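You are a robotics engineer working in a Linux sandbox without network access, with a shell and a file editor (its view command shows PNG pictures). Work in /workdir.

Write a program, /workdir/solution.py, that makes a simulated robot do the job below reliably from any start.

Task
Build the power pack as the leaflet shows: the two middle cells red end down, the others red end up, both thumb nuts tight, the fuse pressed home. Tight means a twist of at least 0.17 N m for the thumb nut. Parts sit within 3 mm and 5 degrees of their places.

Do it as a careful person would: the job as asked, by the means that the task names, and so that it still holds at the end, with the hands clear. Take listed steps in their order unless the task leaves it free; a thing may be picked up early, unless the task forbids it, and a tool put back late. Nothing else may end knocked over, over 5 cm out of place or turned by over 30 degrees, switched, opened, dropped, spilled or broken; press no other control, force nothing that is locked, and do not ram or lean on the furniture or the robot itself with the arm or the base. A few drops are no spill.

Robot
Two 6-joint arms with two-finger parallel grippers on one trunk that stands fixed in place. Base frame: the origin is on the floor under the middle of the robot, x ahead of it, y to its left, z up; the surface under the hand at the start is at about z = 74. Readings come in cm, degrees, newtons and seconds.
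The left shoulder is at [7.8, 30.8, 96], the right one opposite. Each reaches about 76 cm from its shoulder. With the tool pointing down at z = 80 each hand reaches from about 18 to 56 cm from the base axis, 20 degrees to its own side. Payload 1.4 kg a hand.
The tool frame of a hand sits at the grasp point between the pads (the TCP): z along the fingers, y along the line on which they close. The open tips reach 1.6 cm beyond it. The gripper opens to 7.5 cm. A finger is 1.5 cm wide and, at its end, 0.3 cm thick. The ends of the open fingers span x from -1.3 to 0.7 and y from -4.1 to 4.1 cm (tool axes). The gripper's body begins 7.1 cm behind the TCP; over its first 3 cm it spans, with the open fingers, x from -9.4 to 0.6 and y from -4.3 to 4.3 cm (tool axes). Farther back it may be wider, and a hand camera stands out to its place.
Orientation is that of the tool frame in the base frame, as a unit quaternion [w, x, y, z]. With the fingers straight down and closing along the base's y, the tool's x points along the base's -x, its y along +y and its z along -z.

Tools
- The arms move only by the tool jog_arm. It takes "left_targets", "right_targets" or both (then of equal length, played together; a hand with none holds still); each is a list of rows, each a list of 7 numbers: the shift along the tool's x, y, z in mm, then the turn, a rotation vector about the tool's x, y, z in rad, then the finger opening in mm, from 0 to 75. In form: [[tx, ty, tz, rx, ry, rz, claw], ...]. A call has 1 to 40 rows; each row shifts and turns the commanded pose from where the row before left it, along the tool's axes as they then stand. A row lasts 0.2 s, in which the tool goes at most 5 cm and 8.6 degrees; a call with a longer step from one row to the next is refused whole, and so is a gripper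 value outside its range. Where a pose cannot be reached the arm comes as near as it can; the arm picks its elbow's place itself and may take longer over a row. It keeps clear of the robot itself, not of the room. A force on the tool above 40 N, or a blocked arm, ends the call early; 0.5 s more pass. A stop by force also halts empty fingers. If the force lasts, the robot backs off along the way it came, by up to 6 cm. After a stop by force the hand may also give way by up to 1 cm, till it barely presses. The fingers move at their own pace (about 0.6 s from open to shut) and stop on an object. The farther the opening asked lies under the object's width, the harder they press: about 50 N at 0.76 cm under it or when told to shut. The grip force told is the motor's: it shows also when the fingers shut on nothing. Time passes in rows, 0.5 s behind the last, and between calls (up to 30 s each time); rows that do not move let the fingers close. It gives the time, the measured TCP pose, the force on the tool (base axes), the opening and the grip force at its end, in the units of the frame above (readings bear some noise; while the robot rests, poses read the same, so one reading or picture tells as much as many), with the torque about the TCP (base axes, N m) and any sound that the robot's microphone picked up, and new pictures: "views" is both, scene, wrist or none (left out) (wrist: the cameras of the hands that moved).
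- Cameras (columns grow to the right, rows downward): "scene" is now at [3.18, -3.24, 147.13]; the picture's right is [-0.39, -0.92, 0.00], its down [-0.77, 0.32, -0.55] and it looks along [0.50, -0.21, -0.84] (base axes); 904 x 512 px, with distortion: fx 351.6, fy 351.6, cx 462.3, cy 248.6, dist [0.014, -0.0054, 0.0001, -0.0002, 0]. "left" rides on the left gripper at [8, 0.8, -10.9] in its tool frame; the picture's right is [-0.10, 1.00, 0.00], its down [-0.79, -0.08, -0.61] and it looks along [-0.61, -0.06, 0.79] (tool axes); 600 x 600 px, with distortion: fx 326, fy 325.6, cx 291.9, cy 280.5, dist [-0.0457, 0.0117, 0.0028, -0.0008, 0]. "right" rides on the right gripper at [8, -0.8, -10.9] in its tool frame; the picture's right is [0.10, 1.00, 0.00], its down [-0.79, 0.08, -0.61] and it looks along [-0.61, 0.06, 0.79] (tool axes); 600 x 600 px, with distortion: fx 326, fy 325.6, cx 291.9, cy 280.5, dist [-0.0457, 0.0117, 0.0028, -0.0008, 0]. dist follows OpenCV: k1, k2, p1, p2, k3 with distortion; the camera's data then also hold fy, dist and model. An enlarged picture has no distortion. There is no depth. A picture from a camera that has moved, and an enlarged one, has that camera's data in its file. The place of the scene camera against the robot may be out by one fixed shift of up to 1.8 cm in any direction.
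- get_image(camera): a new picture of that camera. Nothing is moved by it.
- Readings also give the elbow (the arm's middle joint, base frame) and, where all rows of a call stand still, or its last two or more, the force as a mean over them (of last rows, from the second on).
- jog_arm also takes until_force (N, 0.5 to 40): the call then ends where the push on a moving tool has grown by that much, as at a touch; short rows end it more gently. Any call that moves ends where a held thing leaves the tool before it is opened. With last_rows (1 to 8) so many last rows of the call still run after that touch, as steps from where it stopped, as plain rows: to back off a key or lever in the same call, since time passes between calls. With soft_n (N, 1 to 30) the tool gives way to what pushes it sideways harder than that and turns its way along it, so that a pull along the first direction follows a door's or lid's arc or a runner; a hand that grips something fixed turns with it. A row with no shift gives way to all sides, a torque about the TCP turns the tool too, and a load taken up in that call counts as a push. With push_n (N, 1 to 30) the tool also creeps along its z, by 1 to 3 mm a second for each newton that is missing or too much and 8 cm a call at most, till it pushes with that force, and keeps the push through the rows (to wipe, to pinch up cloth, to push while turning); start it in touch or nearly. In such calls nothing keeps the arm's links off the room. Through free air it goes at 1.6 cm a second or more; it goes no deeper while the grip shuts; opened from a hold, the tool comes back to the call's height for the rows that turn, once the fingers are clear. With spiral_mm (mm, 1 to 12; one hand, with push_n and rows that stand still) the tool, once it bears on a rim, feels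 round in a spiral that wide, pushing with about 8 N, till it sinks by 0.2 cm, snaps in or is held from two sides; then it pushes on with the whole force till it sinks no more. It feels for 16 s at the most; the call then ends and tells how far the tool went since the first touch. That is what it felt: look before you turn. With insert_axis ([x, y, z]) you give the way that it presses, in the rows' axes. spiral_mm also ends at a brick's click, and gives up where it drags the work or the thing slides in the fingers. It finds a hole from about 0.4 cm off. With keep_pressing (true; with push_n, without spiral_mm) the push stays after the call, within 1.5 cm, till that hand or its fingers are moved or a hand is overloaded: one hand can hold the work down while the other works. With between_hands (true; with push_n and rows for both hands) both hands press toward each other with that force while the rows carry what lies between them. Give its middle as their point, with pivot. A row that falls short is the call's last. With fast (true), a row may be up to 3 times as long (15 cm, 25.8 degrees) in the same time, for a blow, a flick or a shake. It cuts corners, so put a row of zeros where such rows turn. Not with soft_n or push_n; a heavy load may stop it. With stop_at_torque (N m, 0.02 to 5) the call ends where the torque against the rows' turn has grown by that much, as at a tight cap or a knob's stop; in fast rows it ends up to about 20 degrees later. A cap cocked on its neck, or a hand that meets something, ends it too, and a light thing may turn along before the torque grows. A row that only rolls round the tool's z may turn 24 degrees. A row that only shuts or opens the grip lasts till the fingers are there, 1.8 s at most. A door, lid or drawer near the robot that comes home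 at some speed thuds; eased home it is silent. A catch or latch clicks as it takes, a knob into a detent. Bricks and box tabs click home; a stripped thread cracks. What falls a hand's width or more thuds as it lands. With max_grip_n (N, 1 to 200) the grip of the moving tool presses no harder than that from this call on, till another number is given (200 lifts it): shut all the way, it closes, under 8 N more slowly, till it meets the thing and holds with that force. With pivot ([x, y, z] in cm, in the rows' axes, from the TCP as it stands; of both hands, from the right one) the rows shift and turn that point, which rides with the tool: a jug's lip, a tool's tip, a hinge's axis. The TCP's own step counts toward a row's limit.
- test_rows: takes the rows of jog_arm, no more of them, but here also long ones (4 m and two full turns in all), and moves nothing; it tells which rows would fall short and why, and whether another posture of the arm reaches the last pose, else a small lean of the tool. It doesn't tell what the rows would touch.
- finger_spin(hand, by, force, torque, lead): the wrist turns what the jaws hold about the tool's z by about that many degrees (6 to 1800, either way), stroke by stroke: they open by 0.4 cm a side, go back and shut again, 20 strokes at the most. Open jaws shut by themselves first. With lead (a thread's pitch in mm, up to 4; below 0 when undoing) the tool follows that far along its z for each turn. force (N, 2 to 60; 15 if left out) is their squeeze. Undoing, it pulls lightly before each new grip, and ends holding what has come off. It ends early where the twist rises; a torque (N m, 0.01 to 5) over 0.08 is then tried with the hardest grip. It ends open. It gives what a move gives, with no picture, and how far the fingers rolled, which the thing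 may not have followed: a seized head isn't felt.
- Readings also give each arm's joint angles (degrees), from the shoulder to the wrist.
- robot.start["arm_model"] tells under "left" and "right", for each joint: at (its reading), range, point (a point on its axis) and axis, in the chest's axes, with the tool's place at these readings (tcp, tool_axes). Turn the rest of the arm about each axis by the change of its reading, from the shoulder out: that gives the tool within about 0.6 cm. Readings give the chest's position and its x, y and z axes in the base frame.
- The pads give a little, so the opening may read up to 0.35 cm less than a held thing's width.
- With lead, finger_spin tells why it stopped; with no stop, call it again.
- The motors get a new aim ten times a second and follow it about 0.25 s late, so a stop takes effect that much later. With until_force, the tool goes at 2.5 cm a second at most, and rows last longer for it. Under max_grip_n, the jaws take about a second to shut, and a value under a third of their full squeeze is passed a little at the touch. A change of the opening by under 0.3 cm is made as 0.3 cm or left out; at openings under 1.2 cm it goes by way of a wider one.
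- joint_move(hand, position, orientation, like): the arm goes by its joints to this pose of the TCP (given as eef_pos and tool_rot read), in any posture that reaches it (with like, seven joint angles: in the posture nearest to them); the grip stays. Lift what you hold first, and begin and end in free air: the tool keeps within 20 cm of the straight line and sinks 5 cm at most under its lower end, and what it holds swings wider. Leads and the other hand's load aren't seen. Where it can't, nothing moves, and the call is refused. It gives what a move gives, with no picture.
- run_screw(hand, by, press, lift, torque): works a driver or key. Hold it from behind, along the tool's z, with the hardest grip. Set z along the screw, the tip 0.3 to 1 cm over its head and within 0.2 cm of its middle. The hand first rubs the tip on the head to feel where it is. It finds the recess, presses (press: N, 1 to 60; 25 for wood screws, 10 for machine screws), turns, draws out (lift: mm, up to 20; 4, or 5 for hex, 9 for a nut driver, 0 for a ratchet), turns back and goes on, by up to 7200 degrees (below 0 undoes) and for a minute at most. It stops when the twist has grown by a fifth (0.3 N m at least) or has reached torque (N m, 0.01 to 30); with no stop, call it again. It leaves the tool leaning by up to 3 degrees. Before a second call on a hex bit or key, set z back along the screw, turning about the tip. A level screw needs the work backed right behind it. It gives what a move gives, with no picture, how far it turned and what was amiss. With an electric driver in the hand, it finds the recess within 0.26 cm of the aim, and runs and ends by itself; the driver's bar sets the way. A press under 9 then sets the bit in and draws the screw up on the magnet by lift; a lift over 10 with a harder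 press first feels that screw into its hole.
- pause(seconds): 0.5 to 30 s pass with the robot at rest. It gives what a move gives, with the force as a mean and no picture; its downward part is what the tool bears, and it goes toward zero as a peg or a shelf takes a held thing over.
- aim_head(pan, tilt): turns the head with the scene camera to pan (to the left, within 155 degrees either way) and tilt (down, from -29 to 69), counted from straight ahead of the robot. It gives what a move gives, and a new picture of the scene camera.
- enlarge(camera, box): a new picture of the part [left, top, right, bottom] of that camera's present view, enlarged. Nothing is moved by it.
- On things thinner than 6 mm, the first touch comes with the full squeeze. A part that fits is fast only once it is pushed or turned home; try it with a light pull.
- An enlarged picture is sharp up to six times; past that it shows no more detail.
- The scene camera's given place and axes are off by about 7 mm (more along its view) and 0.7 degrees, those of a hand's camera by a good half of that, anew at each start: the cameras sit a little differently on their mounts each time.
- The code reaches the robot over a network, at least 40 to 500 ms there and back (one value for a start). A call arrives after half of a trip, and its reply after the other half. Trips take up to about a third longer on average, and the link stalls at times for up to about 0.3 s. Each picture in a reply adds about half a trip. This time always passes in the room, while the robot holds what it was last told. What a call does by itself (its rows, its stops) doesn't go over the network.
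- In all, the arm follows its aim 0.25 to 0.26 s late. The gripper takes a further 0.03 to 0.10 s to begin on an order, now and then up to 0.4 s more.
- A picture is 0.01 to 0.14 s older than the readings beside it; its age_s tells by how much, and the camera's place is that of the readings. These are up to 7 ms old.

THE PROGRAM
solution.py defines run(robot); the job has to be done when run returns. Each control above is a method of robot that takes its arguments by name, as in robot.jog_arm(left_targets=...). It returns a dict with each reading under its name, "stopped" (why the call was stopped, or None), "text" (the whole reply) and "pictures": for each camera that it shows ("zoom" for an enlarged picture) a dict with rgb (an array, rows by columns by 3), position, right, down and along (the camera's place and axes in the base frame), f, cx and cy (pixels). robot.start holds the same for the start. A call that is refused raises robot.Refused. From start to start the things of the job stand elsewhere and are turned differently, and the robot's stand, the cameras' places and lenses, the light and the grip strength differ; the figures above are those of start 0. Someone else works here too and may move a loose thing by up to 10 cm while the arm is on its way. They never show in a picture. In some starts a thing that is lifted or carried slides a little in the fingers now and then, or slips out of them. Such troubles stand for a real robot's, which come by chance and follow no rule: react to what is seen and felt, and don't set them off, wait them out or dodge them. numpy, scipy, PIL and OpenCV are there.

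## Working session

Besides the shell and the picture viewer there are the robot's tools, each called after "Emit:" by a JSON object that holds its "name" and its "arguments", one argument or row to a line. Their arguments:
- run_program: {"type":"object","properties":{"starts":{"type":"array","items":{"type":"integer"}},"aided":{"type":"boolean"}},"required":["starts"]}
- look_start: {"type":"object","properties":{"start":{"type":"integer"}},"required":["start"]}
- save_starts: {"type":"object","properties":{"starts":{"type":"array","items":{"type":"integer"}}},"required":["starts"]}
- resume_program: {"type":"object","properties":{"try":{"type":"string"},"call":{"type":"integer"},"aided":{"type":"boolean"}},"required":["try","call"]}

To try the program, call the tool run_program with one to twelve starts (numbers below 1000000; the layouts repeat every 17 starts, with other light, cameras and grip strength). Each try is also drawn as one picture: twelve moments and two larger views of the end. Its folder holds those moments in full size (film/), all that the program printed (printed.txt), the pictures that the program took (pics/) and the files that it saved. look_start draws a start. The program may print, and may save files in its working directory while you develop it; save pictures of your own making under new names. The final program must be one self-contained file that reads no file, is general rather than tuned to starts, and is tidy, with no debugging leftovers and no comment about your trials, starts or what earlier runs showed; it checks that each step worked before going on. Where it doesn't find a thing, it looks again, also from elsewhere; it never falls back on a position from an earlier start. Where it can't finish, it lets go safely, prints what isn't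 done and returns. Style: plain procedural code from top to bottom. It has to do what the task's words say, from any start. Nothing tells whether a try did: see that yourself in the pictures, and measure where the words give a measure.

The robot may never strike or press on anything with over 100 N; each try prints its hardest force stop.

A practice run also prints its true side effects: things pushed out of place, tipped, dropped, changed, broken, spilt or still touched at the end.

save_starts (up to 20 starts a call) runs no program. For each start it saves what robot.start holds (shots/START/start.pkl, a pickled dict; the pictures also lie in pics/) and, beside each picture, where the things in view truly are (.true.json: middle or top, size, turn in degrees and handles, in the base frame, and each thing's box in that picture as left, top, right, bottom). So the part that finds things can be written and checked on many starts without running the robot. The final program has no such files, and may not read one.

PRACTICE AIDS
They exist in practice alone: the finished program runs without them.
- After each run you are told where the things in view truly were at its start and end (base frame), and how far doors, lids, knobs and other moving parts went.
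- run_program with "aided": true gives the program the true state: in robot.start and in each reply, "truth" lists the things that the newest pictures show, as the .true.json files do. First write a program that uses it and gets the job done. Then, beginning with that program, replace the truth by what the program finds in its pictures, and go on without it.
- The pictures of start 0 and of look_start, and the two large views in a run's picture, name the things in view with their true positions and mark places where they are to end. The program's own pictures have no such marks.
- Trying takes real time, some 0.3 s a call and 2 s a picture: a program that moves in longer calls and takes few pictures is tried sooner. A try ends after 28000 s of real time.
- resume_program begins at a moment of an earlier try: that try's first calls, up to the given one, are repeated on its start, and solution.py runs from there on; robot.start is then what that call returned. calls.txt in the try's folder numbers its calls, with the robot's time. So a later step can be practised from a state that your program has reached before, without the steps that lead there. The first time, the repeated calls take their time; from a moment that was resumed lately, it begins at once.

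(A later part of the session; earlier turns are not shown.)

```bash
cd /workdir/dev; cat src/f_calib.py src/g_scene.py
```

```text
# ----------------------------------------------------------------------------- looking with the hands

SIGHT = unit(np.array([-0.42, 0.0, 0.91]))


def corners_of(shape, T):
    return np.concatenate([move_points(T @ s["frame"], s["corners"]) for s in shape])


def grid(reach, step, heights=(0.0,)):
    ticks = np.arange(-round(reach / step), round(reach / step) + 1) * step
    return np.array([(x, y, z) for x in ticks for y in ticks for z in heights if np.hypot(x, y) <= reach + step / 2])


def hand_picture(arm, u, v, half):
    """A square from a hand's camera, enlarged, with the camera's calibrated pose and the fingers that are in the way."""
    size = min(arm["lens"]["rgb"].shape[:2])
    half = int(np.clip(half, size / 8, size / 2))
    u, v = np.clip((u, v), half, size - half).astype(int).tolist()
    reply = arm["robot"].enlarge(camera=arm["hand"], box=[u - half, v - half, u + half, v + half])
    picture = prepare(reply["pictures"]["zoom"])
    own = placed(hand_outline(round(arm["width"], 1)), inv(arm["mount"]))
    return dict(picture, frame=tool(arm) @ arm["mount"], own=own, covered=coverage(picture, own))


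@functools.lru_cache(200)
def hand_outline(opening):
    return fingers(opening + 0.1, 0.1) + PALM


def look(arm, points, margin=1.5):
    """A picture from a hand's camera that takes in these places."""
    lens = arm["lens"]
    seen = move_points(inv(tool(arm) @ arm["mount"]), points)
    uv = np.clip(project(lens, seen), 0, lens["rgb"].shape[0])
    half = np.ptp(uv, axis=0).max() / 2 + margin * lens["f"] / max(seen[:, 2].mean(), 5)
    return hand_picture(arm, *(uv.min(0) + uv.max(0)) / 2, half)


def coverage(picture, solids):
    """Marks the pixels that these solids, given in the camera's frame, cover."""
    mask = np.zeros(picture["image"].shape[:2], np.float32)
    for s in solids:
        corners = move_points(s["frame"], s["corners"])
        corners = corners[corners[:, 2] > 0.5]
        if len(corners) > 2:
            cv2.fillConvexPoly(mask, cv2.convexHull(project(picture, corners).clip(-4000, 4000).astype(np.int32)), 1)
    return mask


def sighting_poses(hand, target, count):
    """Joint angles, as unlike each other as may be, from which a hand's camera sees a target from the robot's side."""
    options = []
    bearing = np.degrees(np.arctan2(target[1] - 30 * SIDE[hand], target[0] - 6))
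    for turn, lean, sway, height in itertools.product(range(-90, 91, 15), (-10, 5, 20, 35), (-15, 0, 15), (17, 21)):
        R = rz(bearing + turn) @ rx(sway) @ pointing(0, lean)
        sight, camera = R @ SIGHT, R @ (8, 0, -10.9)
        distance = (TABLE + height + camera[2] - target[2]) / max(-sight[2], 0.01)
        T = pose(R, target - distance * sight - camera)
        front = move_points(T, hand_body(7.5)["points"])[:, 0].max()
        if distance < 40 and room(hand, T) > 6 and T[0, 3] > 20 and front < target[0] + 5 and T[1, 3] * SIDE[hand] > -18:
            options.append(inverse(hand, T))
    if len(options) <= count:
        return options
    options = np.array(options)
    chosen = [options[np.argmin(np.linalg.norm(options - options.mean(0), axis=1))]]
    while len(chosen) < count:
        apart = np.linalg.norm((options[:, None] - np.array(chosen)) * (1, 1, 1, 1, 1, 0.7), axis=2)
        chosen.append(options[apart.min(1).argmax()])
    return sorted(chosen, key=lambda q: q[5] * SIDE[hand])


def find_fingers(arm, pictures):
    """Sets the camera's place on the hand from the fingers' outline in pictures with different backgrounds."""
    picture = dict(pictures[0], image=np.percentile([p["image"] for p in pictures], 75, axis=0).astype(np.float32))
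    del picture["covered"]
    shape, expected = fingertips(), inv(arm["mount"])
    T = search(picture, shape, [expected], grid(1.0, 0.1, (-1, -0.5, 0, 0.5, 1)), slack=0.12, keep=1)[0][1]
    T, score, _ = refine(picture, shape, T, expected, (0.5, 0.5, 0.5, 0.02, 0.02, 0.02), reach=0.3)
    arm["fingers"] = (T, np.array([0.06, 0.04, 0.1])) if score > 0.6 else (expected, np.full(3, 0.35))


def solve_offsets(arms, sightings, base):
    """Fits the joints' offsets, the cameras' mounts and the base's place to all sightings of the base."""

    def unpack(x):
        fits = {arm["hand"]: (v[:6], inv(nudge(arm["fingers"][0], np.r_[v[6:9], np.radians(v[9:])])))
                for arm, v in zip(arms, x[4:].reshape(-1, 12))}
        return fits, pose(p=x[:3]) @ base @ pose(rz(x[3]))

    def misses(x):
        fits, place = unpack(x)
        out = [x[:4] / (0.7, 0.7, 0.03, 0.4)]
        out += [v / np.r_[[2.5] * 6, arm["fingers"][1], [0.3] * 3] for arm, v in zip(arms, x[4:].reshape(-1, 12))]
        for hand, read, seen in sightings:
            d = difference(forward(hand, read + fits[hand][0]) @ fits[hand][1] @ seen, place)
            out.append(np.r_[d[:3] / (0.06, 0.06, 0.08), np.degrees(d[3:]) / 0.25])
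        return np.concatenate(out)

    result = least_squares(misses, np.zeros(4 + 12 * len(arms)), loss="soft_l1", f_scale=2)
    fits, place = unpack(result.x)
    for arm in arms:
        offset, arm["mount"] = fits[arm["hand"]]
        arm["q"] = arm["q"] - arm["offset"] + offset
        arm["offset"][:] = offset
    return place, float(np.sqrt(np.mean(result.fun[-6 * len(sightings):] ** 2)))


def park_pose(hand):
    return inverse(hand, pose(pointing(0), (22, 45 * SIDE[hand], 100)))


def calibrate(arms, base):
    """Looks at the base from several postures of each arm to learn where the hands and cameras truly are."""
    sightings, expected = [], base
    for arm in arms:
        arm.update(q=arm["q"] - arm["offset"], mount=arm["given_mount"], fingers=(inv(arm["given_mount"]), np.full(3, 0.35)))
        arm["offset"][:] = 0
    for arm in arms:
        lens, pictures, before = arm["lens"], [], len(sightings)
        for q in sighting_poses(arm["hand"], base[:3, 3] + 2 * UP, 5):
            drive(arm, paced(arm, between(arm["q"], q), 20))
            picture = hand_picture(arm, lens["cx"], lens["cy"] - 0.2 * lens["f"], 0.58 * lens["f"])
            pictures.append(picture)
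            view = inv(picture["frame"])
            starts = [view @ expected @ pose(rz(turn)) for turn in (-6, 0, 6)]
            fits = []
            for _, T in search(picture, BASE, starts, grid(5, 0.3, (-2, 0, 2)), slack=0.3, keep=2):
                for reach in (1.0, 0.3):
                    T, score, _ = refine(picture, BASE, T, T, (2, 2, 2, 4, 4, 4), picture["own"], reach)
                fits.append((score, T))
            score, T = max(fits, key=lambda fit: fit[0])
            if score > 0.6:
                sightings.append((arm["hand"], arm["q"] - arm["offset"], T))
                expected, _ = solve_offsets(arms, sightings, base)
        drive(arm, paced(arm, between(arm["q"], park_pose(arm["hand"])), 20))
        need(len(sightings) >= before + 3, "the %s hand's camera does not see the base" % arm["hand"])
        find_fingers(arm, pictures)
    place, misfit = solve_offsets(arms, sightings, base)
    need(misfit < 3.5, "the looks at the base do not agree")
    return place


# ----------------------------------------------------------------------------- the view from the head

BENCH = np.array([(x, y, TABLE) for x in (16, 45, 74) for y in (-58, 36)] + [(72, 0, TABLE + 30)])


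def overview(robot):
    """One sharp picture of the bench, pieced together from enlargements of the head's view."""
    wide = robot.aim_head(pan=-8, tilt=52)["pictures"]["scene"]
    height, width = wide["rgb"].shape[:2]
    uv = project(wide, move_points(inv(camera_frame(wide)), BENCH))
    low, high = np.maximum(uv.min(0), 0), np.minimum(uv.max(0), (width, height))
    zoom, tile = 3, (high - low) / 2
    f, centre = zoom * wide["f"], zoom * (np.array([wide["cx"], wide["cy"]]) - low)
    size = tuple((zoom * (high - low)).astype(int).tolist())
    total, weight = np.zeros(size[::-1] + (3,), np.float32), np.full(size[::-1] + (1,), 1e-6, np.float32)
    for corner in itertools.product((0, 1), repeat=2):
        box = np.r_[low + tile * corner - 6, low + tile * corner + tile + 6].clip(0, (width, height) * 2)
        piece = robot.enlarge(camera="scene", box=box.astype(int).tolist())["pictures"]["zoom"]
        k = f / piece["f"]
        M = np.array([(k, 0, centre[0] - k * piece["cx"]), (0, k, centre[1] - k * piece["cy"])])
        layers = cv2.warpAffine(np.dstack([piece["rgb"], np.ones(piece["rgb"].shape[:2])]).astype(np.float32), M, size)
        total, weight = total + layers[..., :3], weight + layers[..., 3:]
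    return dict(wide, rgb=total / weight, f=f, cx=centre[0], cy=centre[1])


# ----------------------------------------------------------------------------- finding things
# A thing is a dict with its kind and its pose. For each kind: its shape, the turn about z after which it is the
# same again, and the ways it may lie on the table, each with the solid whose colour gives it away.

def lying(solid, R=None, height=0.0):
    return dict(solid=solid, pose=pose(R, (0, 0, height)))


KINDS = {
    "base": dict(shape=BASE, period=360, ways=[lying(BASE[2])]),
    "leaflet": dict(shape=LEAFLET, period=360, ways=[]),
    "rest": dict(shape=REST, period=360, ways=[lying(REST[0])]),
    "holder": dict(shape=HOLDER, period=180, ways=[lying(HOLDER[1])]),
    "frame": dict(shape=FRAME, period=180, ways=[lying(FRAME[1])]),
    "board": dict(shape=BOARD, period=360, ways=[lying(BOARD[0], rx(roll), 0.5) for roll in (0, -30, 30)]),
    "wide cap": dict(shape=WIDE, period=180, ways=[lying(WIDE[0])]),
    "narrow cap": dict(shape=NARROW, period=180, ways=[lying(NARROW[0])]),
    "fuse": dict(shape=FUSE, period=180, ways=[lying(FUSE[0], rx(90), 0.45)]),
    "cell": dict(shape=CELL, period=0, ways=[lying(CELL[1], height=0.2), lying(CELL[0], ry(90), 0.92)]),
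    "nut": dict(shape=NUT, period=0, ways=[lying(NUT[0])]),
}
COUNTS = {"board": 1, "rest": 1, "wide cap": 1, "narrow cap": 1, "cell": 6, "holder": 1, "frame": 1, "fuse": 1, "nut": 2}
SUPPORT = {"cell": "holder", "holder": "cell", "board": "rest", "rest": "board"}
MAP_CORNER, MAP_SIZE, MAP_SCALE = np.array([14.0, -64.0]), (272, 432), 4


def shape_of(thing):
    return KINDS[thing["kind"]]["shape"]


def middle_of(thing):
    corners = corners_of(shape_of(thing), thing["pose"])
    return (corners.min(0) + corners.max(0)) / 2


def plan_view(picture, height):
    """The picture as a map of the level plane at this height over the table."""
    x, y = np.meshgrid(*(np.arange(n) / MAP_SCALE + c for n, c in zip(MAP_SIZE, MAP_CORNER)))
    uv = project(picture, move_points(inv(picture["frame"]), np.dstack([x, y, np.full(x.shape, TABLE + height)])))
    return sample(picture["image"], uv) * in_picture(picture, uv)[..., None]


def footprint(corners, mask=None):
    """Marks on a map the ground below these corners."""
    mask = np.zeros(MAP_SIZE[::-1], np.uint8) if mask is None else mask
    outline = cv2.convexHull(((corners[:, :2] - MAP_CORNER) * MAP_SCALE).round().astype(np.int32))
    return cv2.fillConvexPoly(mask, outline, 1)


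def lightness(view):
    light = view.mean(2)
    return light / (np.median(light[light > 0]) if light.any() else 1.0)


def bare_ground(picture):
    """A map of where the picture shows an even grey, as of the bare table."""
    view = plan_view(picture, 0)
    light = cv2.GaussianBlur(lightness(view), (0, 0), 0.8)
    slope = np.hypot(*np.gradient(np.log(light + 0.1)))
    return ((likeness(view)[..., COLOURS.index("grey")] > 0.9) & (light > 0.6) & (slope < 0.035)).astype(np.uint8)


def largest_patch(mask):
    _, labels, stats, _ = cv2.connectedComponentsWithStats(cv2.morphologyEx(mask, cv2.MORPH_OPEN, np.ones((7, 7))))
    return (labels == 1 + stats[1:, cv2.CC_STAT_AREA].argmax()).astype(np.uint8)


def table_top(picture):
    """A map of the ground behind the table's front edge."""
    patch = largest_patch(bare_ground(picture))
    return np.maximum.accumulate(np.broadcast_to(patch.max(0), patch.shape), axis=1)


def image_on_table(picture, thing):
    """The places on the table that lie behind a thing's corners, as the camera sees them."""
    eye = picture["frame"][:3, 3]
    rays = corners_of([s for s in shape_of(thing) if s["colour"] != "none"], thing["pose"]) - eye
    return eye + rays * (TABLE - eye[2]) / rays[:, 2:]


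def colour_peaks(picture, way, ground, count):
    """The poses on this ground at which a patch of colour best fills the outline of a way's solid."""
    solid = way["solid"]
    corners, colour = move_points(way["pose"], solid["corners"]), solid["colour"]
    centre = corners.mean(0)
    view = plan_view(picture, (centre[2] + corners[:, 2].max()) / 2)
    amount, light = likeness(view)[..., COLOURS.index(colour)] * ground, lightness(view)
    known = np.ones_like(light)
    if colour == "black":
        amount *= np.clip((0.6 - light) / 0.1, 0, 1) * (light > 0)
    if colour == "white":
        known = (amount * (light > 0.45)).astype(np.float32)
        amount = np.log(light + 0.01) / 0.3

    def mean_under(kernel):
        share = cv2.filter2D(known, -1, kernel / kernel.sum())
        return cv2.filter2D((amount * known).astype(np.float32), -1, kernel / kernel.sum()) / np.maximum(share, 0.01), share

    half, yaws, answers = int((solid["radius"] + 1.2) * MAP_SCALE), range(0, 180, 10), []
    for yaw in yaws:
        outline = (((corners - centre) @ rz(yaw).T)[:, :2] * MAP_SCALE + half).round().astype(np.int32)
        inside = cv2.fillConvexPoly(np.zeros((2 * half + 1,) * 2, np.float32), cv2.convexHull(outline), 1)
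        around = cv2.dilate(inside, np.ones((9, 9)))
        for x, y, r in solid["holes"] if colour == "white" else ():
            cv2.circle(inside, (rz(yaw)[:2, :2] @ (x, y) * MAP_SCALE + half).round().astype(int).tolist(), int(r * MAP_SCALE), 0, -1)
        (within, seen), (beyond, seen_around) = mean_under(inside), mean_under(around - inside)
        answers.append((within - beyond) * seen * seen_around)
    best, turn = np.max(answers, 0), np.argmax(answers, 0)
    rows, columns = np.nonzero((best == cv2.dilate(best, np.ones((7, 7)))) & (best > 0.12) & (ground > 0))
    return [(np.r_[MAP_CORNER + np.array([columns[k], rows[k]]) / MAP_SCALE, TABLE], yaws[turn[rows[k], columns[k]]],
             pose(p=-centre * (1, 1, 0)) @ way["pose"]) for k in np.argsort(-best[rows, columns])[:count]]


def in_sight(picture, T, radius, things):
    """The solids, in the camera's frame, that are seen in about the same direction as a ball at T."""
    view = inv(picture["frame"])
    centre = (view @ T)[:3, 3]
    solids = []
    for s in [s for thing in things for s in placed(shape_of(thing), view @ thing["pose"])]:
        middle = move_points(s["frame"], s["middle"])
        apart = np.linalg.norm(unit(middle) - unit(centre))
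        if apart < s["radius"] / np.linalg.norm(middle) + radius / np.linalg.norm(centre):
            solids.append(s)
    return solids + placed(ROBOT_PLATE, view) + picture.get("own", [])


def fit(picture, shape, T, about, spread, others, reaches=(0.6, 0.25)):
    """Refines a pose in the robot's frame, which may be off by spread along and about the axes of the frame about."""
    local, expected = inv(about) @ T, inv(picture["frame"]) @ about
    A = expected
    for reach in reaches:
        A, score, count = refine(picture, placed(shape, local), A, expected, spread, others, reach)
    return rigid(picture["frame"] @ A @ local), score * min(1.0, count / 25)


def track(picture, shape, T, turns, reach, things, spread, axes=np.eye(3), slack=0.25):
    """Finds a shape near pose T, shifted within the xy plane of the axes and turned about their z.

    Gives its pose and its score."""
    view, corners = inv(picture["frame"]), corners_of(shape, np.eye(4))
    middle = (corners.min(0) + corners.max(0)) / 2
    about = pose(axes, move_points(T, middle))
    others = in_sight(picture, about, np.linalg.norm(corners - middle, axis=1).max() + reach, things)
    starts = [view @ about @ pose(rz(turn)) @ inv(about) @ T for turn in turns]
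    best = (T, 0.0)
    for _, A in search(picture, shape, starts, grid(reach, slack) @ (view[:3, :3] @ axes).T, others, slack, 4):
        A = picture["frame"] @ A
        found = fit(picture, shape, A, pose(axes, move_points(A, middle)), spread, others, (2.5 * slack, 0.25))
        best = max(best, found, key=lambda f: f[1])
        if best[1] > 0.85:
            break
    return best


def leeway(kind):
    """How far the height and tilt of a part on the table may differ from what is expected."""
    return {"board": (1, 1, 0.6, 8, 8, 8), "cell": (1, 1, 0.2, 0.7, 0.7, 8)}.get(kind, (1, 1, 0.1, 0.7, 0.7, 8))


def spot(picture, kind, things, table, count=1, spread=None, least=0.58):
    """Looks on the table for up to count more things of a kind, apart from those known. Gives their poses."""
    taken = np.zeros(MAP_SIZE[::-1], np.uint8)
    for thing in things:
        if thing["kind"] != SUPPORT.get(kind) and thing["pose"][2, 3] < TABLE + 4:
            footprint(corners_of(shape_of(thing), thing["pose"]), taken)
    found = []
    for way in KINDS[kind]["ways"]:
        if sum(score > 0.8 for _, score in found) >= count:
            break
        turns = [turn + more for turn in (0, 90, 180, 270) for more in (-14, -7, 0, 7, 14)]
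        if way["pose"][2, 2] ** 2 > 0.99:
            turns = [turn for turn in turns if turn < KINDS[kind]["period"] - 20] or [0]
        for place, yaw, T in colour_peaks(picture, way, table * (1 - taken), count + 5):
            if sum(score > 0.8 for _, score in found) >= count:
                break
            reach, slack = (4.5, 0.4) if way["solid"]["radius"] > 5 else (1.2, 0.25)
            found.append(track(picture, KINDS[kind]["shape"], pose(rz(yaw), place) @ T, turns, reach, things,
                               spread or leeway(kind), slack=slack))
            found.sort(key=lambda f: -f[1])
            places = [middle_of(dict(kind=kind, pose=T)) for T, _ in found]
            found = [f for k, f in enumerate(found) if all(np.linalg.norm(places[k] - p) > 1.6 for p in places[:k])]
    return [T for T, score in found[:count] if score > least]


def level(T):
    """A pose that stands flat on the table below T."""
    return pose(rz(np.degrees(np.arctan2(T[1, 0], T[0, 0]))), (T[0, 3], T[1, 3], TABLE))


def chart_bench(bench, picture):
    """Finds the leaflet, the table top and all things on it, and notes where the table is bare."""
    things, table = bench["things"], table_top(picture)
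    T, score = track(picture, LEAFLET, pose(p=things[0]["pose"][:3, 3] + (12, 0, 0)), range(-12, 13, 4), 22, things,
                     (2, 2, 0.1, 0.5, 0.5, 4), slack=0.7)
    if score > 0.5:
        things.append(dict(kind="leaflet", pose=T))
        table *= 1 - cv2.dilate(footprint(image_on_table(picture, things[-1])), np.ones((3, 3)))
    bench["table"] = table
    find_missing(bench, picture, COUNTS)
    bare = bare_ground(picture)
    for thing in things:
        shade = np.r_[image_on_table(picture, thing), corners_of(shape_of(thing), thing["pose"])]
        bare |= cv2.dilate(footprint(shade), np.ones((17, 17))) * (thing["kind"] != "leaflet")
    bench["bare"] = largest_patch(cv2.medianBlur(bare, 7) * table)


def find_missing(bench, picture, kinds):
    """Looks in a picture for the things of these kinds that are not known yet."""
    for kind in kinds:
        missing = COUNTS[kind] - sum(thing["kind"] == kind for thing in bench["things"])
        if missing:
            found = spot(picture, kind, bench["things"], bench["table"], missing)
            bench["things"] += [dict(kind=kind, pose=T) for T in found]
```

```bash
cd /workdir/dev; cat exp/common.py exp/full.py lg.sh build.sh; ls /workdir/runs | tail -8; ls /workdir/runs/034_start1
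```

```text
import pickle,time,os,sys,base64,zlib
np.set_printoptions(precision=2,suppress=True,linewidth=200)
NAME={'base':'pack base','cell':'cell','frame':'spacer frame','wide cap':'wide contact cap','narrow cap':'narrow contact cap','board':'protection board','nut':'thumb nut','fuse':'fuse'}
DBG=dict(t=0,n=0,calls=0,truth=None,pics=[],shots=True,keep=False)
LOG=open('log.txt','w')
def log(*a): print('[%d|%.0f]'%(DBG['calls'],DBG['t']),*a,file=LOG,flush=True)
def say(*a): log(*a); print('[%.0f]'%DBG['t'],*a)
class Spy:
    def __init__(s,r): s.r=r; s.start=r.start; s.Refused=r.Refused
    def __getattr__(s,k):
        f=getattr(s.r,k)
        def g(**kw):
            out=f(**kw); DBG['calls']+=1; DBG['t']=out.get('time_s',DBG['t']); DBG['last']=out
            if out.get('truth'): DBG['truth']=out['truth']
            if out.get('stopped'): log('STOP',k,out['stopped'])
            extra=[l for l in out.get('text','').split('\n') if not l.startswith(('time_s','left_','right_','chest','head','right joints','left joints','stopped','picture','zoom')) and l.strip()]
            if k=='jog_arm' and extra: log('TEXT',' | '.join(extra)[:300])
            for key in out:
                if 'sound' in key or 'heard' in key: log('SOUND',out[key])
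            return out
        return g
def truth(name,t=None,all=False):
    t=t or DBG['truth'] or []; t=t['things'] if isinstance(t,dict) else t
    return [x for x in t if all or x['name']==name]
def tpose(t): return pose(rz(t['yaw']),(*t['centre'][:2],t['foot_top_z'][0]))
def dd(A,B):
    d=difference(A,B); return np.r_[d[:3],np.degrees(d[3:])].round(2)
def shot(pic,items,label):
    if not DBG['shots']: return
    im=(255*(np.clip(pic['image'],0,255)/255)**.8).astype(np.uint8)[...,::-1].copy(); view=inv(pic['frame'])
    for k,(shape,T,others) in enumerate(items):
        p,o,c,b=contour(shape,view@T,others)
        for u in project(pic,move_points(view@T,p)):
            if abs(u).max()<5000: cv2.circle(im,(int(u[0]*16),int(u[1]*16)),14,[(255,0,255),(0,255,255),(255,255,0)][k%3],-1,cv2.LINE_AA,4)
    cv2.putText(im,'%d %s'%(DBG['calls'],label),(5,22),0,.7,(0,255,255),2)
    DBG['n']+=1
    if DBG.get('keep'): pickle.dump((dict(pic,image=pic['image'].round().clip(0,255).astype(np.uint8),items=None),items,label,DBG.get('seats')),open('p%03d.pkl'%DBG['n'],'wb'))
    cv2.imwrite('d%03d_%d.jpg'%(DBG['n'],DBG['calls']),im,[1,85])
_fit=fit; _track=track
def fit(picture,shape,T,about,spread,others,reaches=(.6,.25)):
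    out=_fit(picture,shape,T,about,spread,others,reaches); DBG['fits']=DBG.get('fits',[])[-20:]+[(out[1],out[0],shape,others)]; return out
def track(picture,shape,T,turns,reach,things,spread,axes=np.eye(3),slack=0.25):
    out=_track(picture,shape,T,turns,reach,things,spread,axes,slack)
    if 'own' in picture: DBG['tracks']=DBG.get('tracks',[])[-1:]+[(picture,shape,T,turns,reach,[dict(t) for t in things],spread,axes,slack)]
    return out
def dump(bench):
    save(bench,'end%d'%DBG['calls']); pickle.dump(DBG.get('tracks'),open('tracks%d.pkl'%DBG['calls'],'wb'))
def traced(name):
    f=globals()[name]
    def g(*a,**k):
        log('>',name,*[x.get('hand') or x.get('name') or x.get('kind') for x in a if isinstance(x,dict) and 'things' not in x and 'image' not in x])
        return f(*a,**k)
    globals()[name]=g
for _n in ('pick_up','put_down','hand_over','slide_base','hunt','survey','clear_hands','tighten','tamp'): traced(_n)
def best_fit(T):
    c=[f for f in DBG['fits'] if np.allclose(f[1],T,atol=2e-3)]
    return c[-1] if c else max(DBG['fits'],key=lambda f:f[0])
_see_hold=see_hold
def see_hold(bench,arm,picture,margin=.05):
    DBG['fits']=[]; h=arm['hold']
    try: return _see_hold(bench,arm,picture,margin)
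    finally:
        s,T,shape,others=best_fit(tool(arm)@arm['hold'])
        log('  hold',arm['held']['kind'],'score',[round(f[0],2) for f in DBG['fits']],'change',dd(np.eye(4),arm['hold']@inv(h)),'vs grip',dd(np.eye(4),arm['hold']@arm['grip']['tool']),'w',arm['width'])
        picture['items']=[(shape,T,others)]
        if picture['f']>650 or s<.6: shot(picture,picture['items'],'hold %.2f'%s)
_see_pack=see_pack
def see_pack(bench,picture,reach=0.0):
    DBG['fits']=[]; B=bench['base']['pose']; DBG['seats']=[(t['kind'],t['seat']) for t in mounted(bench)]
    try: _see_pack(bench,picture,reach)
    finally:
        s,T,shape,others=best_fit(bench['base']['pose'])
        log('  pack score',[round(f[0],2) for f in DBG['fits']],'change',dd(B@pose(p=5*UP),bench['base']['pose']@pose(p=5*UP)))
        shot(picture,picture.get('items',[])+[(shape,T,others)],'pack %.2f'%s)
_locate=locate
def locate(bench,picture,thing,reach):
    DBG['fits']=[]; A=thing['pose']; ok=_locate(bench,picture,thing,reach)
    if DBG['fits']:
        s,T,shape,others=best_fit(thing['pose'])
        log('  locate',thing['kind'],ok,[round(f[0],2) for f in DBG['fits']],'moved',thing['pose'][:3,3]-A[:3,3],'turn',dd(A,thing['pose'])[3:],'at',thing['pose'][:3,3])
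        if reach>1.5: shot(picture,[(shape,T,others)],'locate %.2f'%s)
    return ok
_grasp=grasp
def grasp(arm,part,grip,T,up,rise):
    try: _grasp(arm,part,grip,T,up,rise)
    finally: log('  grasp',arm['hand'],part['kind'],'lean',grip['lean'],'miss',dd(tool(arm),T),'w',arm['width'],'q',arm['q'].round())
def save(bench,name):
    b=dict(bench,robot=None,arms=[dict(a,robot=None,reply=None,lens=dict(a['lens'],rgb=np.zeros(a['lens']['rgb'].shape[:2]+(0,)))) for a in bench['arms']])
    pickle.dump((b,DBG['calls']),open('%s.pkl'%name,'wb')); log('SAVED',name,'call',DBG['calls'])
def load(robot,path):
    b,DBG['calls']=pickle.loads(zlib.decompress(base64.b64decode(STATE))) if path is None else pickle.load(open(path,'rb'))
    b['robot']=robot
    for t in b['things']:
        t['pose']=rigid(t['pose'])
        if 'seat' in t: t['seat']=rigid(t['seat'])
    for a in b['arms']:
        a.setdefault('sag',np.zeros(6)); a.setdefault('claw_told',a['claw']); a['robot']=robot; OFFSET[a['hand']]=a['offset']
        if a['held']: a['grip']=GRIPS[a['held']['kind']][a['grip']['name']]
    return b
_overview=overview
def overview(robot):
    p=_overview(robot); pickle.dump(dict(pic=dict(p,rgb=p['rgb'].round().astype(np.uint8)),truth=truth(None,all=True)),open('ov%d.pkl'%DBG['calls'],'wb')); return p
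def seat_miss(bench,arm,seat):
    P=inv(bench['base']['pose'])@tool(arm)@arm['hold']
    return np.r_[P[:3,3]-seat[:3,3],np.degrees(rotvec(P[:3,:3]@seat[:3,:3].T))].round(2)
_enter=enter
def enter(bench,arm,step,seat,shift):
    ok=_enter(bench,arm,step,seat,shift); log(' ENTER',step['name'],np.round(shift,2),ok,seat_miss(bench,arm,seat),arm['reply'][arm['hand']+'_force']); return ok
_sink=sink
def sink(bench,arm,seat):
    ok=_sink(bench,arm,seat); log(' SINK',ok,seat_miss(bench,arm,seat),arm['reply'][arm['hand']+'_force']); return ok
_print=print
def print(*a,**k):
    if 'file' not in k and a and a[0]=='Trouble:':
        log('TROUBLE',*a[1:]); import traceback; log('   at',' < '.join('%s'%f.name for f in traceback.extract_tb(sys.exc_info()[2])[::-1] if f.name not in('g','need')))
        if DBG.get('bench'): dump(DBG['bench'])
        return _print('[%.0f] T:'%DBG['t'],str(a[1])[:70])
    _print(*a,**k)
_trim=trim
def trim(arm,goal,span,within):
    c,s=steering(arm,goal); log('   trim',(c*np.linalg.norm(s-np.outer(s[:,1],s[2]/s[2,1]),axis=0))[[0,3]],c[5].round(2)); return _trim(arm,goal,span,within)
_seat_error=seat_error
def seat_error(bench,arm,part):
    DBG['fits']=[]; r=_seat_error(bench,arm,part); log(' SEAT',part['kind'],r[0],'tilt %.1f'%r[1],[round(f[0],2) for f in DBG['fits']]); return r
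_swing=swing
def swing(arm,nut,turns,heights,**o):
    _swing(arm,nut,turns,heights,**o); r=arm['reply']; h=arm['hand']
    log('   swing',np.round(turns),o,'w',arm['width'],'off',dd(on_nut(nut,turns[1]),tool(arm)),r[h+'_force'],r[h+'_ft_torque'][2])
_see_nut=see_nut
def see_nut(bench,arm,nut):
    l=_see_nut(bench,arm,nut); B=bench['base']['pose']; log('  nut left %.3f'%l,B[:2,3],np.degrees(np.arctan2(B[1,0],B[0,0])).round(1)); return l
_plan_slide=plan_slide
def plan_slide(bench):
    t=time.time(); path,parts=_plan_slide(bench); f=lambda B:(B[:2,3].round(1),np.degrees(np.arctan2(B[1,0],B[0,0])).round(),round(awkwardness(B),1))
    log('PLAN',f(bench['base']['pose']),path and f(path[-1]),[(p['kind'],p['pose'][:2,3].round()) for p in parts],'%.1fs'%(time.time()-t)); return path,parts
FROM=None
_persist=persist; _open=open_bench; _run=run; _solve=solve_offsets; _find=find_missing
def solve_offsets(arms,sightings,base):
    r=_solve(arms,sightings,base); log('  calib',len(sightings),'rms %.2f'%r[1],r[0][:3,3]); return r
def find_missing(bench,picture,kinds):
    n=len(bench['things']); _find(bench,picture,kinds)
    log('  found',[(t['kind'],middle_of(t).round(1).tolist()) for t in bench['things'][n:]],'missing',missing(bench,COUNTS))
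    shot(picture,[(shape_of(t),t['pose'],[]) for t in bench['things'] if np.linalg.norm(t['pose'][:3,3]-picture['frame'][:3,3])>15 and (inv(picture['frame'])@t['pose'])[2,3]>10],'find')
def open_bench(robot,arms):
    if FROM:
        b=load(robot,FROM); DBG['skip']=b.get('done',0); DBG['bench']=b
        for a in b['arms']: a['lens']=dict(a['lens'],rgb=np.zeros((600,600,0)))
        if b.get('trouble'): DBG['retry']=True
        return b
    b=DBG['bench']=_open(robot,arms); b['done']=0; save(b,'s0'); return b
def persist(bench,action,*d):
    if DBG.get('skip'): DBG['skip']-=1; return True
    if DBG.pop('retry',0): bench['trouble']=False; clear_hands(bench); survey(bench)
    log('==',action.__name__,d and d[0]['name']); ok=_persist(bench,action,*d)
    if ok: bench['done']+=1; save(bench,'s%d'%bench['done'])
    return ok
def dump(bench):
    bench['trouble']=True; save(bench,'t%d'%DBG['calls']); bench['trouble']=False; pickle.dump(DBG.get('tracks'),open('tracks%d.pkl'%DBG['calls'],'wb'))
def run(robot):
    try: _run(Spy(robot))
    except Exception:
        import traceback; log(traceback.format_exc()); _print(traceback.format_exc()[-500:])
        if DBG.get('bench'): dump(DBG['bench'])
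#!/bin/bash
# lg.sh RUN from to [grep -v pattern]
awk -F'[][|]' -v a=$2 -v b=$3 '$2>=a&&$2<=b' /workdir/runs/$1/log.txt | sed 's/np.float64//g; s/array//g; s/  */ /g; s/\[ /[/g' | grep -v "SAVED" | grep -Ev "${4:-XXXX}" | cut -c1-${W:-170}
#!/bin/bash
cd /workdir/dev
cat src/*.py ${1:+exp/common.py exp/$1.py} > /workdir/solution.py
python3 -m py_compile /workdir/solution.py && wc -l /workdir/solution.py
030_start9
031_start9
032_start9
033_start9
034_start1
034_start14
034_start2
034_start6
calls.txt
d001_29.jpg
d002_31.jpg
d003_35.jpg
d004_37.jpg
d005_42.jpg
d006_49.jpg
d007_52.jpg
d008_57.jpg
d009_59.jpg
d010_69.jpg
d011_72.jpg
d012_77.jpg
d013_80.jpg
d014_85.jpg
d015_87.jpg
d016_99.jpg
d017_102.jpg
d018_107.jpg
d019_109.jpg
d020_114.jpg
d021_116.jpg
d022_119.jpg
d023_124.jpg
d024_126.jpg
d025_133.jpg
d026_135.jpg
d027_138.jpg
d028_143.jpg
d029_145.jpg
d030_150.jpg
d031_152.jpg
d032_155.jpg
d033_160.jpg
d034_163.jpg
d035_168.jpg
d036_170.jpg
d037_176.jpg
d038_181.jpg
d039_183.jpg
d040_186.jpg
d041_191.jpg
d042_193.jpg
d043_200.jpg
d044_203.jpg
d045_210.jpg
d046_212.jpg
d047_216.jpg
d048_218.jpg
d049_221.jpg
d050_223.jpg
d051_225.jpg
d052_230.jpg
d053_232.jpg
d054_236.jpg
d055_238.jpg
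d056_241.jpg
d057_243.jpg
d058_248.jpg
d059_250.jpg
d060_255.jpg
d061_257.jpg
d062_262.jpg
d063_271.jpg
d064_274.jpg
d065_276.jpg
d066_278.jpg
d067_280.jpg
d068_286.jpg
d069_288.jpg
d070_292.jpg
d071_294.jpg
d072_297.jpg
d073_297.jpg
d074_299.jpg
d075_299.jpg
d076_301.jpg
d077_301.jpg
d078_306.jpg
d079_308.jpg
d080_314.jpg
d081_319.jpg
d082_324.jpg
d083_329.jpg
d084_334.jpg
d085_339.jpg
d086_345.jpg
d087_351.jpg
d088_356.jpg
d089_361.jpg
d090_370.jpg
d091_372.jpg
d092_382.jpg
d093_384.jpg
d094_389.jpg
d095_391.jpg
d096_394.jpg
d097_394.jpg
d098_399.jpg
d099_401.jpg
d100_407.jpg
d101_412.jpg
d102_417.jpg
d103_422.jpg
d104_427.jpg
d105_432.jpg
d106_437.jpg
d107_442.jpg
d108_460.jpg
d109_473.jpg
d110_475.jpg
d111_480.jpg
d112_482.jpg
d113_488.jpg
d114_492.jpg
d115_494.jpg
d116_506.jpg
d117_509.jpg
d118_511.jpg
d119_513.jpg
d120_522.jpg
film
film.png
log.txt
ov370.pkl
ov7.pkl
pics
printed.txt
s0.pkl
s1.pkl
s10.pkl
s11.pkl
s12.pkl
s13.pkl
s14.pkl
s15.pkl
s16.pkl
s2.pkl
s3.pkl
s4.pkl
s5.pkl
s6.pkl
s7.pkl
s8.pkl
s9.pkl
solution.py
t361.pkl
tracks361.pkl
```

```bash
cd /workdir/dev; grep -n "==" ../runs/034_start1/log.txt | tail -6;  W=150 ./lg.sh 034_start1 300 470 "pack score|hold|trim|locate|grasp"
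```

```text
182:[248|570] == seat_part board
212:[286|651] == seat_part thumb nut 1
233:[306|689] == g thumb nut 1
300:[382|921] == seat_part thumb nut 2
315:[399|958] == g thumb nut 2
380:[473|1185] == seat_part fuse
[302|683] ENTER thumb nut 1 [0 0] True [-0.16 -0.04 0.05 -0.37 0.44 -0.04] [-0.9, 0.4, -0.5]
[303|685] SINK True [-0.12 0.01 0.05 -0.36 0.33 -0.04] [2.0, 1.9, -0.6]
[306|689] SEAT nut [-0.14 0.09 0.17] tilt 1.3 [0.71, 0.85]
[306|689] == g thumb nut 1
[306|689] > tighten thumb nut 1
[308|697] nut left 0.696 [41.24 -16.12] -12.2
[309|700] swing [204. 204.] {} w 3.89 off [0. -0.09 -0.03 0.15 -0.03 0.31] [-3.4, -1.0, -0.5] -0.04
[311|710] swing [204. 436.] {'press': 6} w 2.14 off [-0.06 -0.01 0.1 0.11 -0.63 -1.02] [-2.7, 0.3, 5.6] 0.03
[313|717] swing [435. 204.] {} w 3.93 off [0.01 -0.14 0.1 0.11 -0.14 0.21] [0.8, 1.6, 0.2] -0.07
[314|717] nut left 0.653 [41.33 -16.21] -12.3
[316|728] swing [208. 436.] {'press': 6} w 2.16 off [0.04 -0.09 0.13 0.03 -0.63 -0.67] [-0.3, 1.1, 5.9] -0.02
[318|734] swing [435. 208.] {} w 3.95 off [-0.11 -0. 0.06 0.04 -0.15 0.1 ] [-0.4, -0.1, -0.5] 0.02
[319|734] nut left 0.589 [41.32 -16.25] -12.6
[321|745] swing [204. 436.] {'press': 6} w 2.17 off [0.05 -0.11 0.17 0.14 -0.58 -0.63] [-0.9, 1.1, 5.3] 0.0
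[323|752] swing [435. 204.] {} w 3.86 off [-0.11 0. 0.01 0.03 -0.11 -0.1 ] [-0.9, -0.1, -0.6] -0.05
[324|752] nut left 0.543 [41.33 -16.24] -12.3
[326|763] swing [204. 436.] {'press': 6} w 2.25 off [0.02 -0.14 0.13 -0. -0.66 -0.98] [-0.8, -0.2, 4.5] 0.09
[328|770] swing [435. 204.] {} w 3.95 off [-0.11 0.03 0.07 -0.11 -0.26 -0.06] [0.0, -0.4, -0.8] 0.06
[329|770] nut left 0.453 [41.3 -16.23] -12.3
[331|782] swing [208. 436.] {'press': 6} w 2.28 off [0.02 -0.13 0.14 -0.03 -0.72 -0.8 ] [-0.9, 1.0, 2.9] 0.05
[333|789] swing [435. 208.] {} w 3.88 off [-0.12 -0.07 -0.02 0.27 -0.13 -0.02] [0.3, -0.1, -0.6] 0.02
[334|789] nut left 0.397 [41.27 -16.15] -12.0
[336|799] swing [208. 436.] {'press': 6} w 2.3 off [0.07 -0.09 0.07 -0.08 -0.69 -0.79] [1.1, 1.1, 4.5] 0.04
[338|806] swing [435. 208.] {} w 3.89 off [-0.22 -0.09 -0.05 -0.03 -0.22 -0.25] [0.9, 1.6, -0.8] 0.02
[339|806] nut left 0.326 [41.31 -16.25] -12.2
[340|808] swing [208. 208.] {} w 3.89 off [-0.2 0.11 0.1 0.06 -0.08 -0.6 ] [-2.6, -2.1, -1.4] -0.01
[342|818] swing [208. 436.] {'press': 6} w 2.3 off [-0.09 -0.16 0.25 0.1 -0.97 -0.98] [-1.2, 1.0, 3.3] -0.02
[344|825] swing [435. 208.] {} w 3.89 off [-0.05 -0.31 -0.18 0.46 0.02 -0.61] [0.0, -0.2, -0.9] 0.04
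[345|825] nut left 0.255 [41.28 -16.23] -11.6
[346|828] swing [208. 208.] {} w 3.89 off [0.1 -0.07 -0.1 0.01 0.25 -0.05] [1.0, 1.7, -0.4] -0.01
[348|837] swing [208. 436.] {'press': 6} w 2.3 off [0.16 -0.08 0.03 0.19 -0.16 -0.92] [-0.2, 1.3, 3.9] 0.04
[350|844] swing [435. 208.] {} w 3.89 off [0.01 -0.12 -0.04 0.11 0.21 -0.05] [0.3, -0.2, -0.6] -0.04
[351|844] nut left 0.184 [41.22 -16.19] -11.6
[353|854] swing [208. 436.] {'press': 6} w 2.3 off [0.14 -0.06 0.08 -0.01 -0.3 -0.7 ] [-0.3, 1.2, 4.6] -0.01
[355|861] swing [435. 208.] {} w 3.91 off [-0.18 -0.04 -0.05 -0.1 -0.01 -0.35] [1.2, 0.8, -0.8] 0.03
[356|861] nut left 0.123 [41.29 -16.23] -11.8
[358|870] swing [208. 398.] {'press': 6} w 2.3 off [-0.87 -0.31 -0.04 0.59 -2.71 -1.52] [1.6, -2.2, 8.1] 0.18
[360|877] swing [396. 208.] {} w 3.89 off [-0.08 -0.11 0.05 -0.07 -0.18 -0.09] [0.8, 0.5, 0.0] -0.01
[361|877] TROUBLE the base is not where it was
[361|877] at see_pack < see_pack < see_nut < see_nut < tighten < persist
[361|877] > clear_hands
[365|889] > survey
[370|890] found [] missing []
[370|890] > tighten thumb nut 1
[372|903] nut left -0.001 [37.71 -21.48] -75.3
[373|906] swing [144. 144.] {} w 3.89 off [-0.2 0.09 0.03 -0.07 -0.16 -0.12] [-1.0, -0.8, 0.4] -0.03
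[375|909] swing [144. 164.] {'press': 6.0} w 2.24 off [-0.07 -0.17 0.06 -0.22 0.15 -1.6 ] [-0.7, 0.4, 4.9] 0.18
[376|912] swing [164. 168.] {'press': 13.2} w 2.24 off [-0.07 -0.15 0.14 -0.37 0.13 -2. ] [1.0, 0.0, 12.4] 0.23
[377|914] swing [168. 172.] {'press': 14} w 2.24 off [0.01 -0.11 0.15 -0.35 0.16 -2.18] [0.7, 0.0, 11.5] 0.28
[378|916] swing [172. 176.] {'press': 14} w 2.24 off [-0.05 -0.16 0.14 -0.34 0.19 -2.56] [2.2, 0.7, 12.6] 0.3
[382|921] nut left 0.008 [35.99 -21.92] -95.9
[382|921] == seat_part thumb nut 2
[382|921] > pick_up nut right
[395|952] ENTER thumb nut 2 [0 0] True [0.11 -0.02 0.17 -0.72 -0.13 -0.31] [0.0, -0.1, -0.3]
[396|954] SINK True [-0. -0.03 0.16 -0.06 -0.02 -0.05] [2.4, -0.3, 0.3]
[399|958] SEAT nut [0.12 0.05 0.29] tilt 0.5 [0.71, 0.88]
[399|958] == g thumb nut 2
[399|958] > tighten thumb nut 2
[401|962] nut left 0.607 [35.88 -21.97] -95.8
[402|966] swing [308. 308.] {} w 3.86 off [0.03 0.01 0.06 0. -0.05 0.14] [-2.2, -0.3, -1.0] -0.01
[404|976] swing [308. 540.] {'press': 6} w 2.3 off [-0.06 0.03 0.16 0.38 -0.61 -0.6 ] [2.9, 0.5, 5.7] 0.07
[406|982] swing [539. 308.] {} w 3.89 off [-0.01 -0.04 0.04 0.15 -0.27 0.3 ] [2.0, 0.3, -0.9] -0.04
[407|982] nut left 0.548 [35.92 -22.06] -96.5
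[409|994] swing [308. 540.] {'press': 6} w 2.3 off [-0.15 0.03 0.14 0.35 -0.82 -0.27] [0.5, 0.1, 4.8] 0.07
[411|1001] swing [540. 308.] {} w 3.89 off [-0.02 -0.09 0.02 0.03 -0.39 -0.04] [0.8, 0.9, -0.2] 0.01
[412|1001] nut left 0.476 [36.13 -22.28] -98.8
[414|1012] swing [304. 536.] {'press': 6} w 2.24 off [-0.24 0.05 0.11 0.12 -1.17 -0.23] [-1.7, 0.4, 5.8] 0.04
[416|1020] swing [536. 304.] {} w 3.93 off [-0.01 0.06 -0.01 0.03 -0.28 0.42] [0.3, 1.2, 0.2] -0.03
[417|1020] nut left 0.398 [36.29 -22.45] -100.6
[419|1031] swing [304. 536.] {'press': 6} w 2.16 off [-0.15 0.01 0.06 -0.03 -0.98 -0.6 ] [-1.4, 2.5, 5.0] -0.04
[421|1039] swing [535. 304.] {} w 3.95 off [-0.03 0.1 0.19 0.08 -0.04 -0.01] [0.0, 0.3, -1.4] -0.02
[422|1039] nut left 0.335 [36.28 -22.5 ] -100.7
[424|1050] swing [304. 536.] {'press': 6} w 2.16 off [-0.08 -0.02 0.25 0.36 -0.79 -0.49] [-1.4, 2.6, 3.4] 0.0
[426|1057] swing [535. 304.] {} w 3.85 off [-0.01 -0.03 0.02 -0.15 -0.17 0.1 ] [0.0, 0.7, 0.0] 0.03
[427|1057] nut left 0.269 [36.26 -22.55] -101.0
[429|1068] swing [304. 536.] {'press': 6} w 2.18 off [-0.1 0.01 0.15 0.2 -0.68 -0.47] [1.0, 0.6, 5.7] 0.03
[431|1075] swing [535. 304.] {} w 3.89 off [0.06 -0.01 0.01 0.1 -0.01 0.02] [1.8, 0.3, 0.0] 0.01
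[432|1075] nut left 0.195 [36.32 -22.6 ] -101.9
[434|1087] swing [304. 536.] {'press': 6} w 2.25 off [-0.21 0.02 0.1 0.02 -0.76 -0. ] [0.4, 0.2, 5.4] 0.01
[436|1094] swing [536. 304.] {} w 3.86 off [-0.01 0.01 -0.05 0. -0.04 0.02] [1.5, 0.8, -0.6] 0.01
[437|1094] nut left 0.150 [36.56 -22.9 ] -105.1
[439|1105] swing [300. 532.] {'press': 6} w 2.3 off [-0.3 0.04 0.05 0.01 -1.12 -0.31] [-1.1, -0.7, 6.6] 0.04
[441|1112] swing [532. 300.] {} w 3.89 off [0. -0.02 0.11 0.07 -0.06 0.13] [0.3, 0.8, -0.1] -0.04
[442|1112] nut left 0.087 [36.71 -23.11] -107.1
[444|1118] swing [296. 316.] {'press': 6.0} w 2.3 off [-0.18 -0.06 0.11 -0.02 -0.26 -0.65] [0.1, 1.8, 4.4] -0.02
[445|1120] swing [316. 336.] {'press': 6.0} w 2.3 off [-0.18 -0.03 0.11 0.15 -0.15 -0.86] [-2.6, 1.3, 3.5] 0.09
[446|1122] swing [336. 345.] {'press': 9.6} w 2.3 off [-0.23 -0.06 0.13 -0.01 0.04 -0.14] [-1.4, 1.4, 8.7] 0.01
[447|1125] swing [345. 365.] {'press': 9.6} w 2.3 off [-0.23 -0.02 0.1 0.05 0.24 -0.28] [0.9, 1.1, 8.2] 0.06
[448|1127] swing [365. 374.] {'press': 9.6} w 2.3 off [-0.2 -0.02 0.09 0.05 -0.01 -0.04] [0.1, 0.4, 7.8] -0.03
[449|1130] swing [374. 394.] {'press': 9.6} w 2.3 off [-0.2 -0. 0.12 0.17 0.03 -0.47] [-0.6, 1.2, 9.2] 0.07
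[450|1132] swing [394. 403.] {'press': 9.6} w 2.3 off [-0.19 0.01 0.12 0.29 0.04 -0.43] [-1.0, 0.7, 7.2] 0.02
[451|1135] swing [403. 423.] {'press': 9.6} w 2.3 off [-0.19 -0.01 0.11 0.41 -0.34 -0.34] [-0.8, 0.9, 6.5] 0.03
[452|1137] swing [423. 443.] {'press': 9.6} w 2.3 off [-0.19 -0. 0.14 0.7 -0.47 -0.39] [2.0, -0.3, 8.1] 0.04
[453|1140] swing [443. 463.] {'press': 9.6} w 2.3 off [-0.2 -0.02 0.15 0.65 -0.83 -0.18] [-0.8, 1.5, 7.2] 0.01
[454|1142] swing [463. 483.] {'press': 9.6} w 2.3 off [-0.2 -0.01 0.19 0.68 -0.89 -0.1 ] [0.8, 1.4, 7.9] 0.02
[455|1145] swing [483. 503.] {'press': 9.6} w 2.3 off [-0.22 -0.04 0.21 0.47 -0.92 -0.26] [0.2, 1.5, 6.9] 0.04
[456|1147] swing [503. 523.] {'press': 9.6} w 2.3 off [-0.2 -0.02 0.24 0.21 -0.81 -0.68] [0.5, 0.1, 6.7] 0.04
[457|1149] swing [523. 532.] {'press': 9.6} w 2.3 off [-0.2 -0.02 0.25 0.04 -0.65 -0.36] [-1.3, 0.7, 7.9] 0.06
[459|1157] swing [531. 296.] {} w 3.89 off [0.06 0.02 0.06 0.1 -0.02 -0. ] [-0.9, 0.5, -1.1] 0.0
[460|1157] nut left 0.025 [36.72 -23.13] -107.2
[462|1163] swing [296. 316.] {'press': 6.0} w 2.21 off [-0.06 -0.04 0.02 -0.03 -0.29 -0.23] [-0.2, 0.6, 5.3] 0.06
[463|1165] swing [316. 325.] {'press': 8.4} w 2.21 off [-0.04 -0.02 0.04 -0.15 -0.2 -0.39] [0.4, 0.2, 7.9] 0.04
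[464|1168] swing [325. 345.] {'press': 8.4} w 2.2 off [-0.05 -0.02 0.04 -0.23 0.28 -0.13] [-1.0, 1.6, 7.8] 0.02
[465|1170] swing [345. 365.] {'press': 8.4} w 2.2 off [-0.04 0.01 0.03 -0.02 0.28 -0.33] [0.2, 0.8, 6.5] 0.03
[466|1173] swing [365. 385.] {'press': 8.4} w 2.2 off [-0.02 0.01 0.03 0.11 0.44 -0.58] [-0.5, -0.1, 7.2] 0.05
[467|1175] swing [385. 405.] {'press': 8.4} w 2.18 off [-0.01 -0. 0.02 0.28 0.67 -1.88] [1.2, 0.4, 8.4] 0.24
[468|1177] swing [405. 409.] {'press': 14} w 2.18 off [0. -0.01 0.05 0.33 0.32 -2.54] [0.0, 2.0, 12.7] 0.26
[469|1179] swing [409. 413.] {'press': 14} w 2.18 off [-0. -0.03 0.05 0.35 0.19 -2.76] [-0.2, 1.2, 11.9] 0.32
```

```bash
cd /workdir/dev; grep -n "== " ../runs/034_start6/log.txt | tail -4;  W=130 ./lg.sh 034_start6 395 470 "pack score|hold|trim|locate|grasp|\{\}"; tail -3 ../runs/034_start1/printed.txt
```

```text
262:[325|755] == seat_part thumb nut 1
307:[368|841] == g thumb nut 1
397:[467|1117] == seat_part thumb nut 2
415:[486|1159] == g thumb nut 2
[396|936] nut left 0.371 [37.35 -4.61] -90.7
[398|947] swing [156. 384.] {'press': 6} w 2.12 off [0.1 -0.13 0.08 -0.15 0.12 -0.36] [-0.4, 0.6, 5.2] 0.05
[401|954] nut left 0.298 [37.41 -4.62] -90.7
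[403|964] swing [156. 384.] {'press': 6} w 2.12 off [0.08 -0.18 0.09 0.08 -0.07 -0.43] [-0.5, 1.2, 4.8] 0.02
[406|970] nut left 0.240 [37.4 -4.57] -90.7
[408|980] swing [156. 384.] {'press': 6} w 2.12 off [0.08 -0.12 0.03 -0.27 -0.01 -0.17] [0.4, 0.7, 5.7] 0.01
[411|987] nut left 0.184 [37.42 -4.57] -90.8
[413|997] swing [156. 384.] {'press': 6} w 2.12 off [0.05 -0.09 0.06 0.09 0.08 -0.49] [1.3, -1.2, 4.8] 0.0
[416|1004] nut left 0.123 [37.41 -4.61] -90.9
[418|1014] swing [156. 348.] {'press': 6} w 2.12 off [-0.52 -0.2 0.02 -0.03 -1.11 -1.58] [-2.0, -0.6, 5.0] 0.21
[421|1020] TROUBLE the base is not where it was
[421|1020] at see_pack < see_pack < see_nut < see_nut < tighten < persist
[421|1020] > clear_hands
[425|1031] > survey
[430|1032] found [] missing []
[430|1032] > tighten thumb nut 1
[432|1044] nut left 0.098 [32.52 -3.2 ] -140.7
[436|1053] swing [108. 128.] {'press': 6.0} w 2.12 off [-0.07 -0. 0.13 -0.46 0.02 -1.32] [-1.5, 0.3, 4.1] 0.22
[437|1055] swing [128. 132.] {'press': 14} w 2.12 off [-0.08 -0.04 0.29 -0.53 -0.09 -1.67] [1.8, -2.2, 13.4] 0.24
[438|1057] swing [132. 136.] {'press': 14} w 2.12 off [-0.01 0.04 0.28 -0.64 -0.08 -1.21] [-2.4, 1.2, 10.6] 0.25
[439|1059] swing [136. 140.] {'press': 14} w 2.12 off [-0.01 -0.06 0.26 -0.67 0.07 -1.54] [-0.3, -0.8, 11.5] 0.18
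[440|1061] swing [140. 144.] {'press': 14} w 2.12 off [-0.01 0.04 0.29 -0.68 0.23 -0.94] [-1.4, 1.0, 11.9] 0.2
[441|1063] swing [144. 148.] {'press': 14} w 2.12 off [0.19 0.05 0.28 -0.56 0.3 -1.35] [1.2, -1.4, 13.6] 0.21
[442|1065] swing [148. 152.] {'press': 14} w 2.12 off [0.13 0.02 0.28 -0.69 0.54 -1.58] [-0.7, -0.4, 11.4] 0.26
[443|1067] swing [152. 156.] {'press': 14} w 2.12 off [0.15 0.09 0.25 -0.66 0.59 -0.77] [1.4, -2.8, 12.9] 0.16
[444|1069] swing [156. 160.] {'press': 14} w 2.12 off [0.2 0.1 0.28 -0.76 0.85 -0.81] [-0.2, 1.3, 14.3] 0.17
[447|1074] TROUBLE the base is not where it was
[447|1074] at see_pack < see_pack < see_nut < see_nut < tighten < persist
[447|1074] > clear_hands
[451|1086] > survey
[456|1087] found [] missing []
[456|1087] > tighten thumb nut 1
[458|1101] nut left -0.046 [31.34 0.29] -177.7
[462|1110] swing [340. 360.] {'press': 6.0} w 2.16 off [0.04 0.1 0.12 -0.99 0.03 -1.45] [0.2, 0.6, 5.5] 0.29
[463|1112] swing [360. 364.] {'press': 14} w 2.16 off [0.07 0.22 0.24 -1.15 0.09 -1.75] [-0.5, -0.3, 13.6] 0.24
[467|1117] nut left -0.049 [31.3 1.48] 167.8
[467|1117] == seat_part thumb nut 2
[467|1117] > pick_up nut right
[877] T: the base is not where it was
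The pack is built.
```

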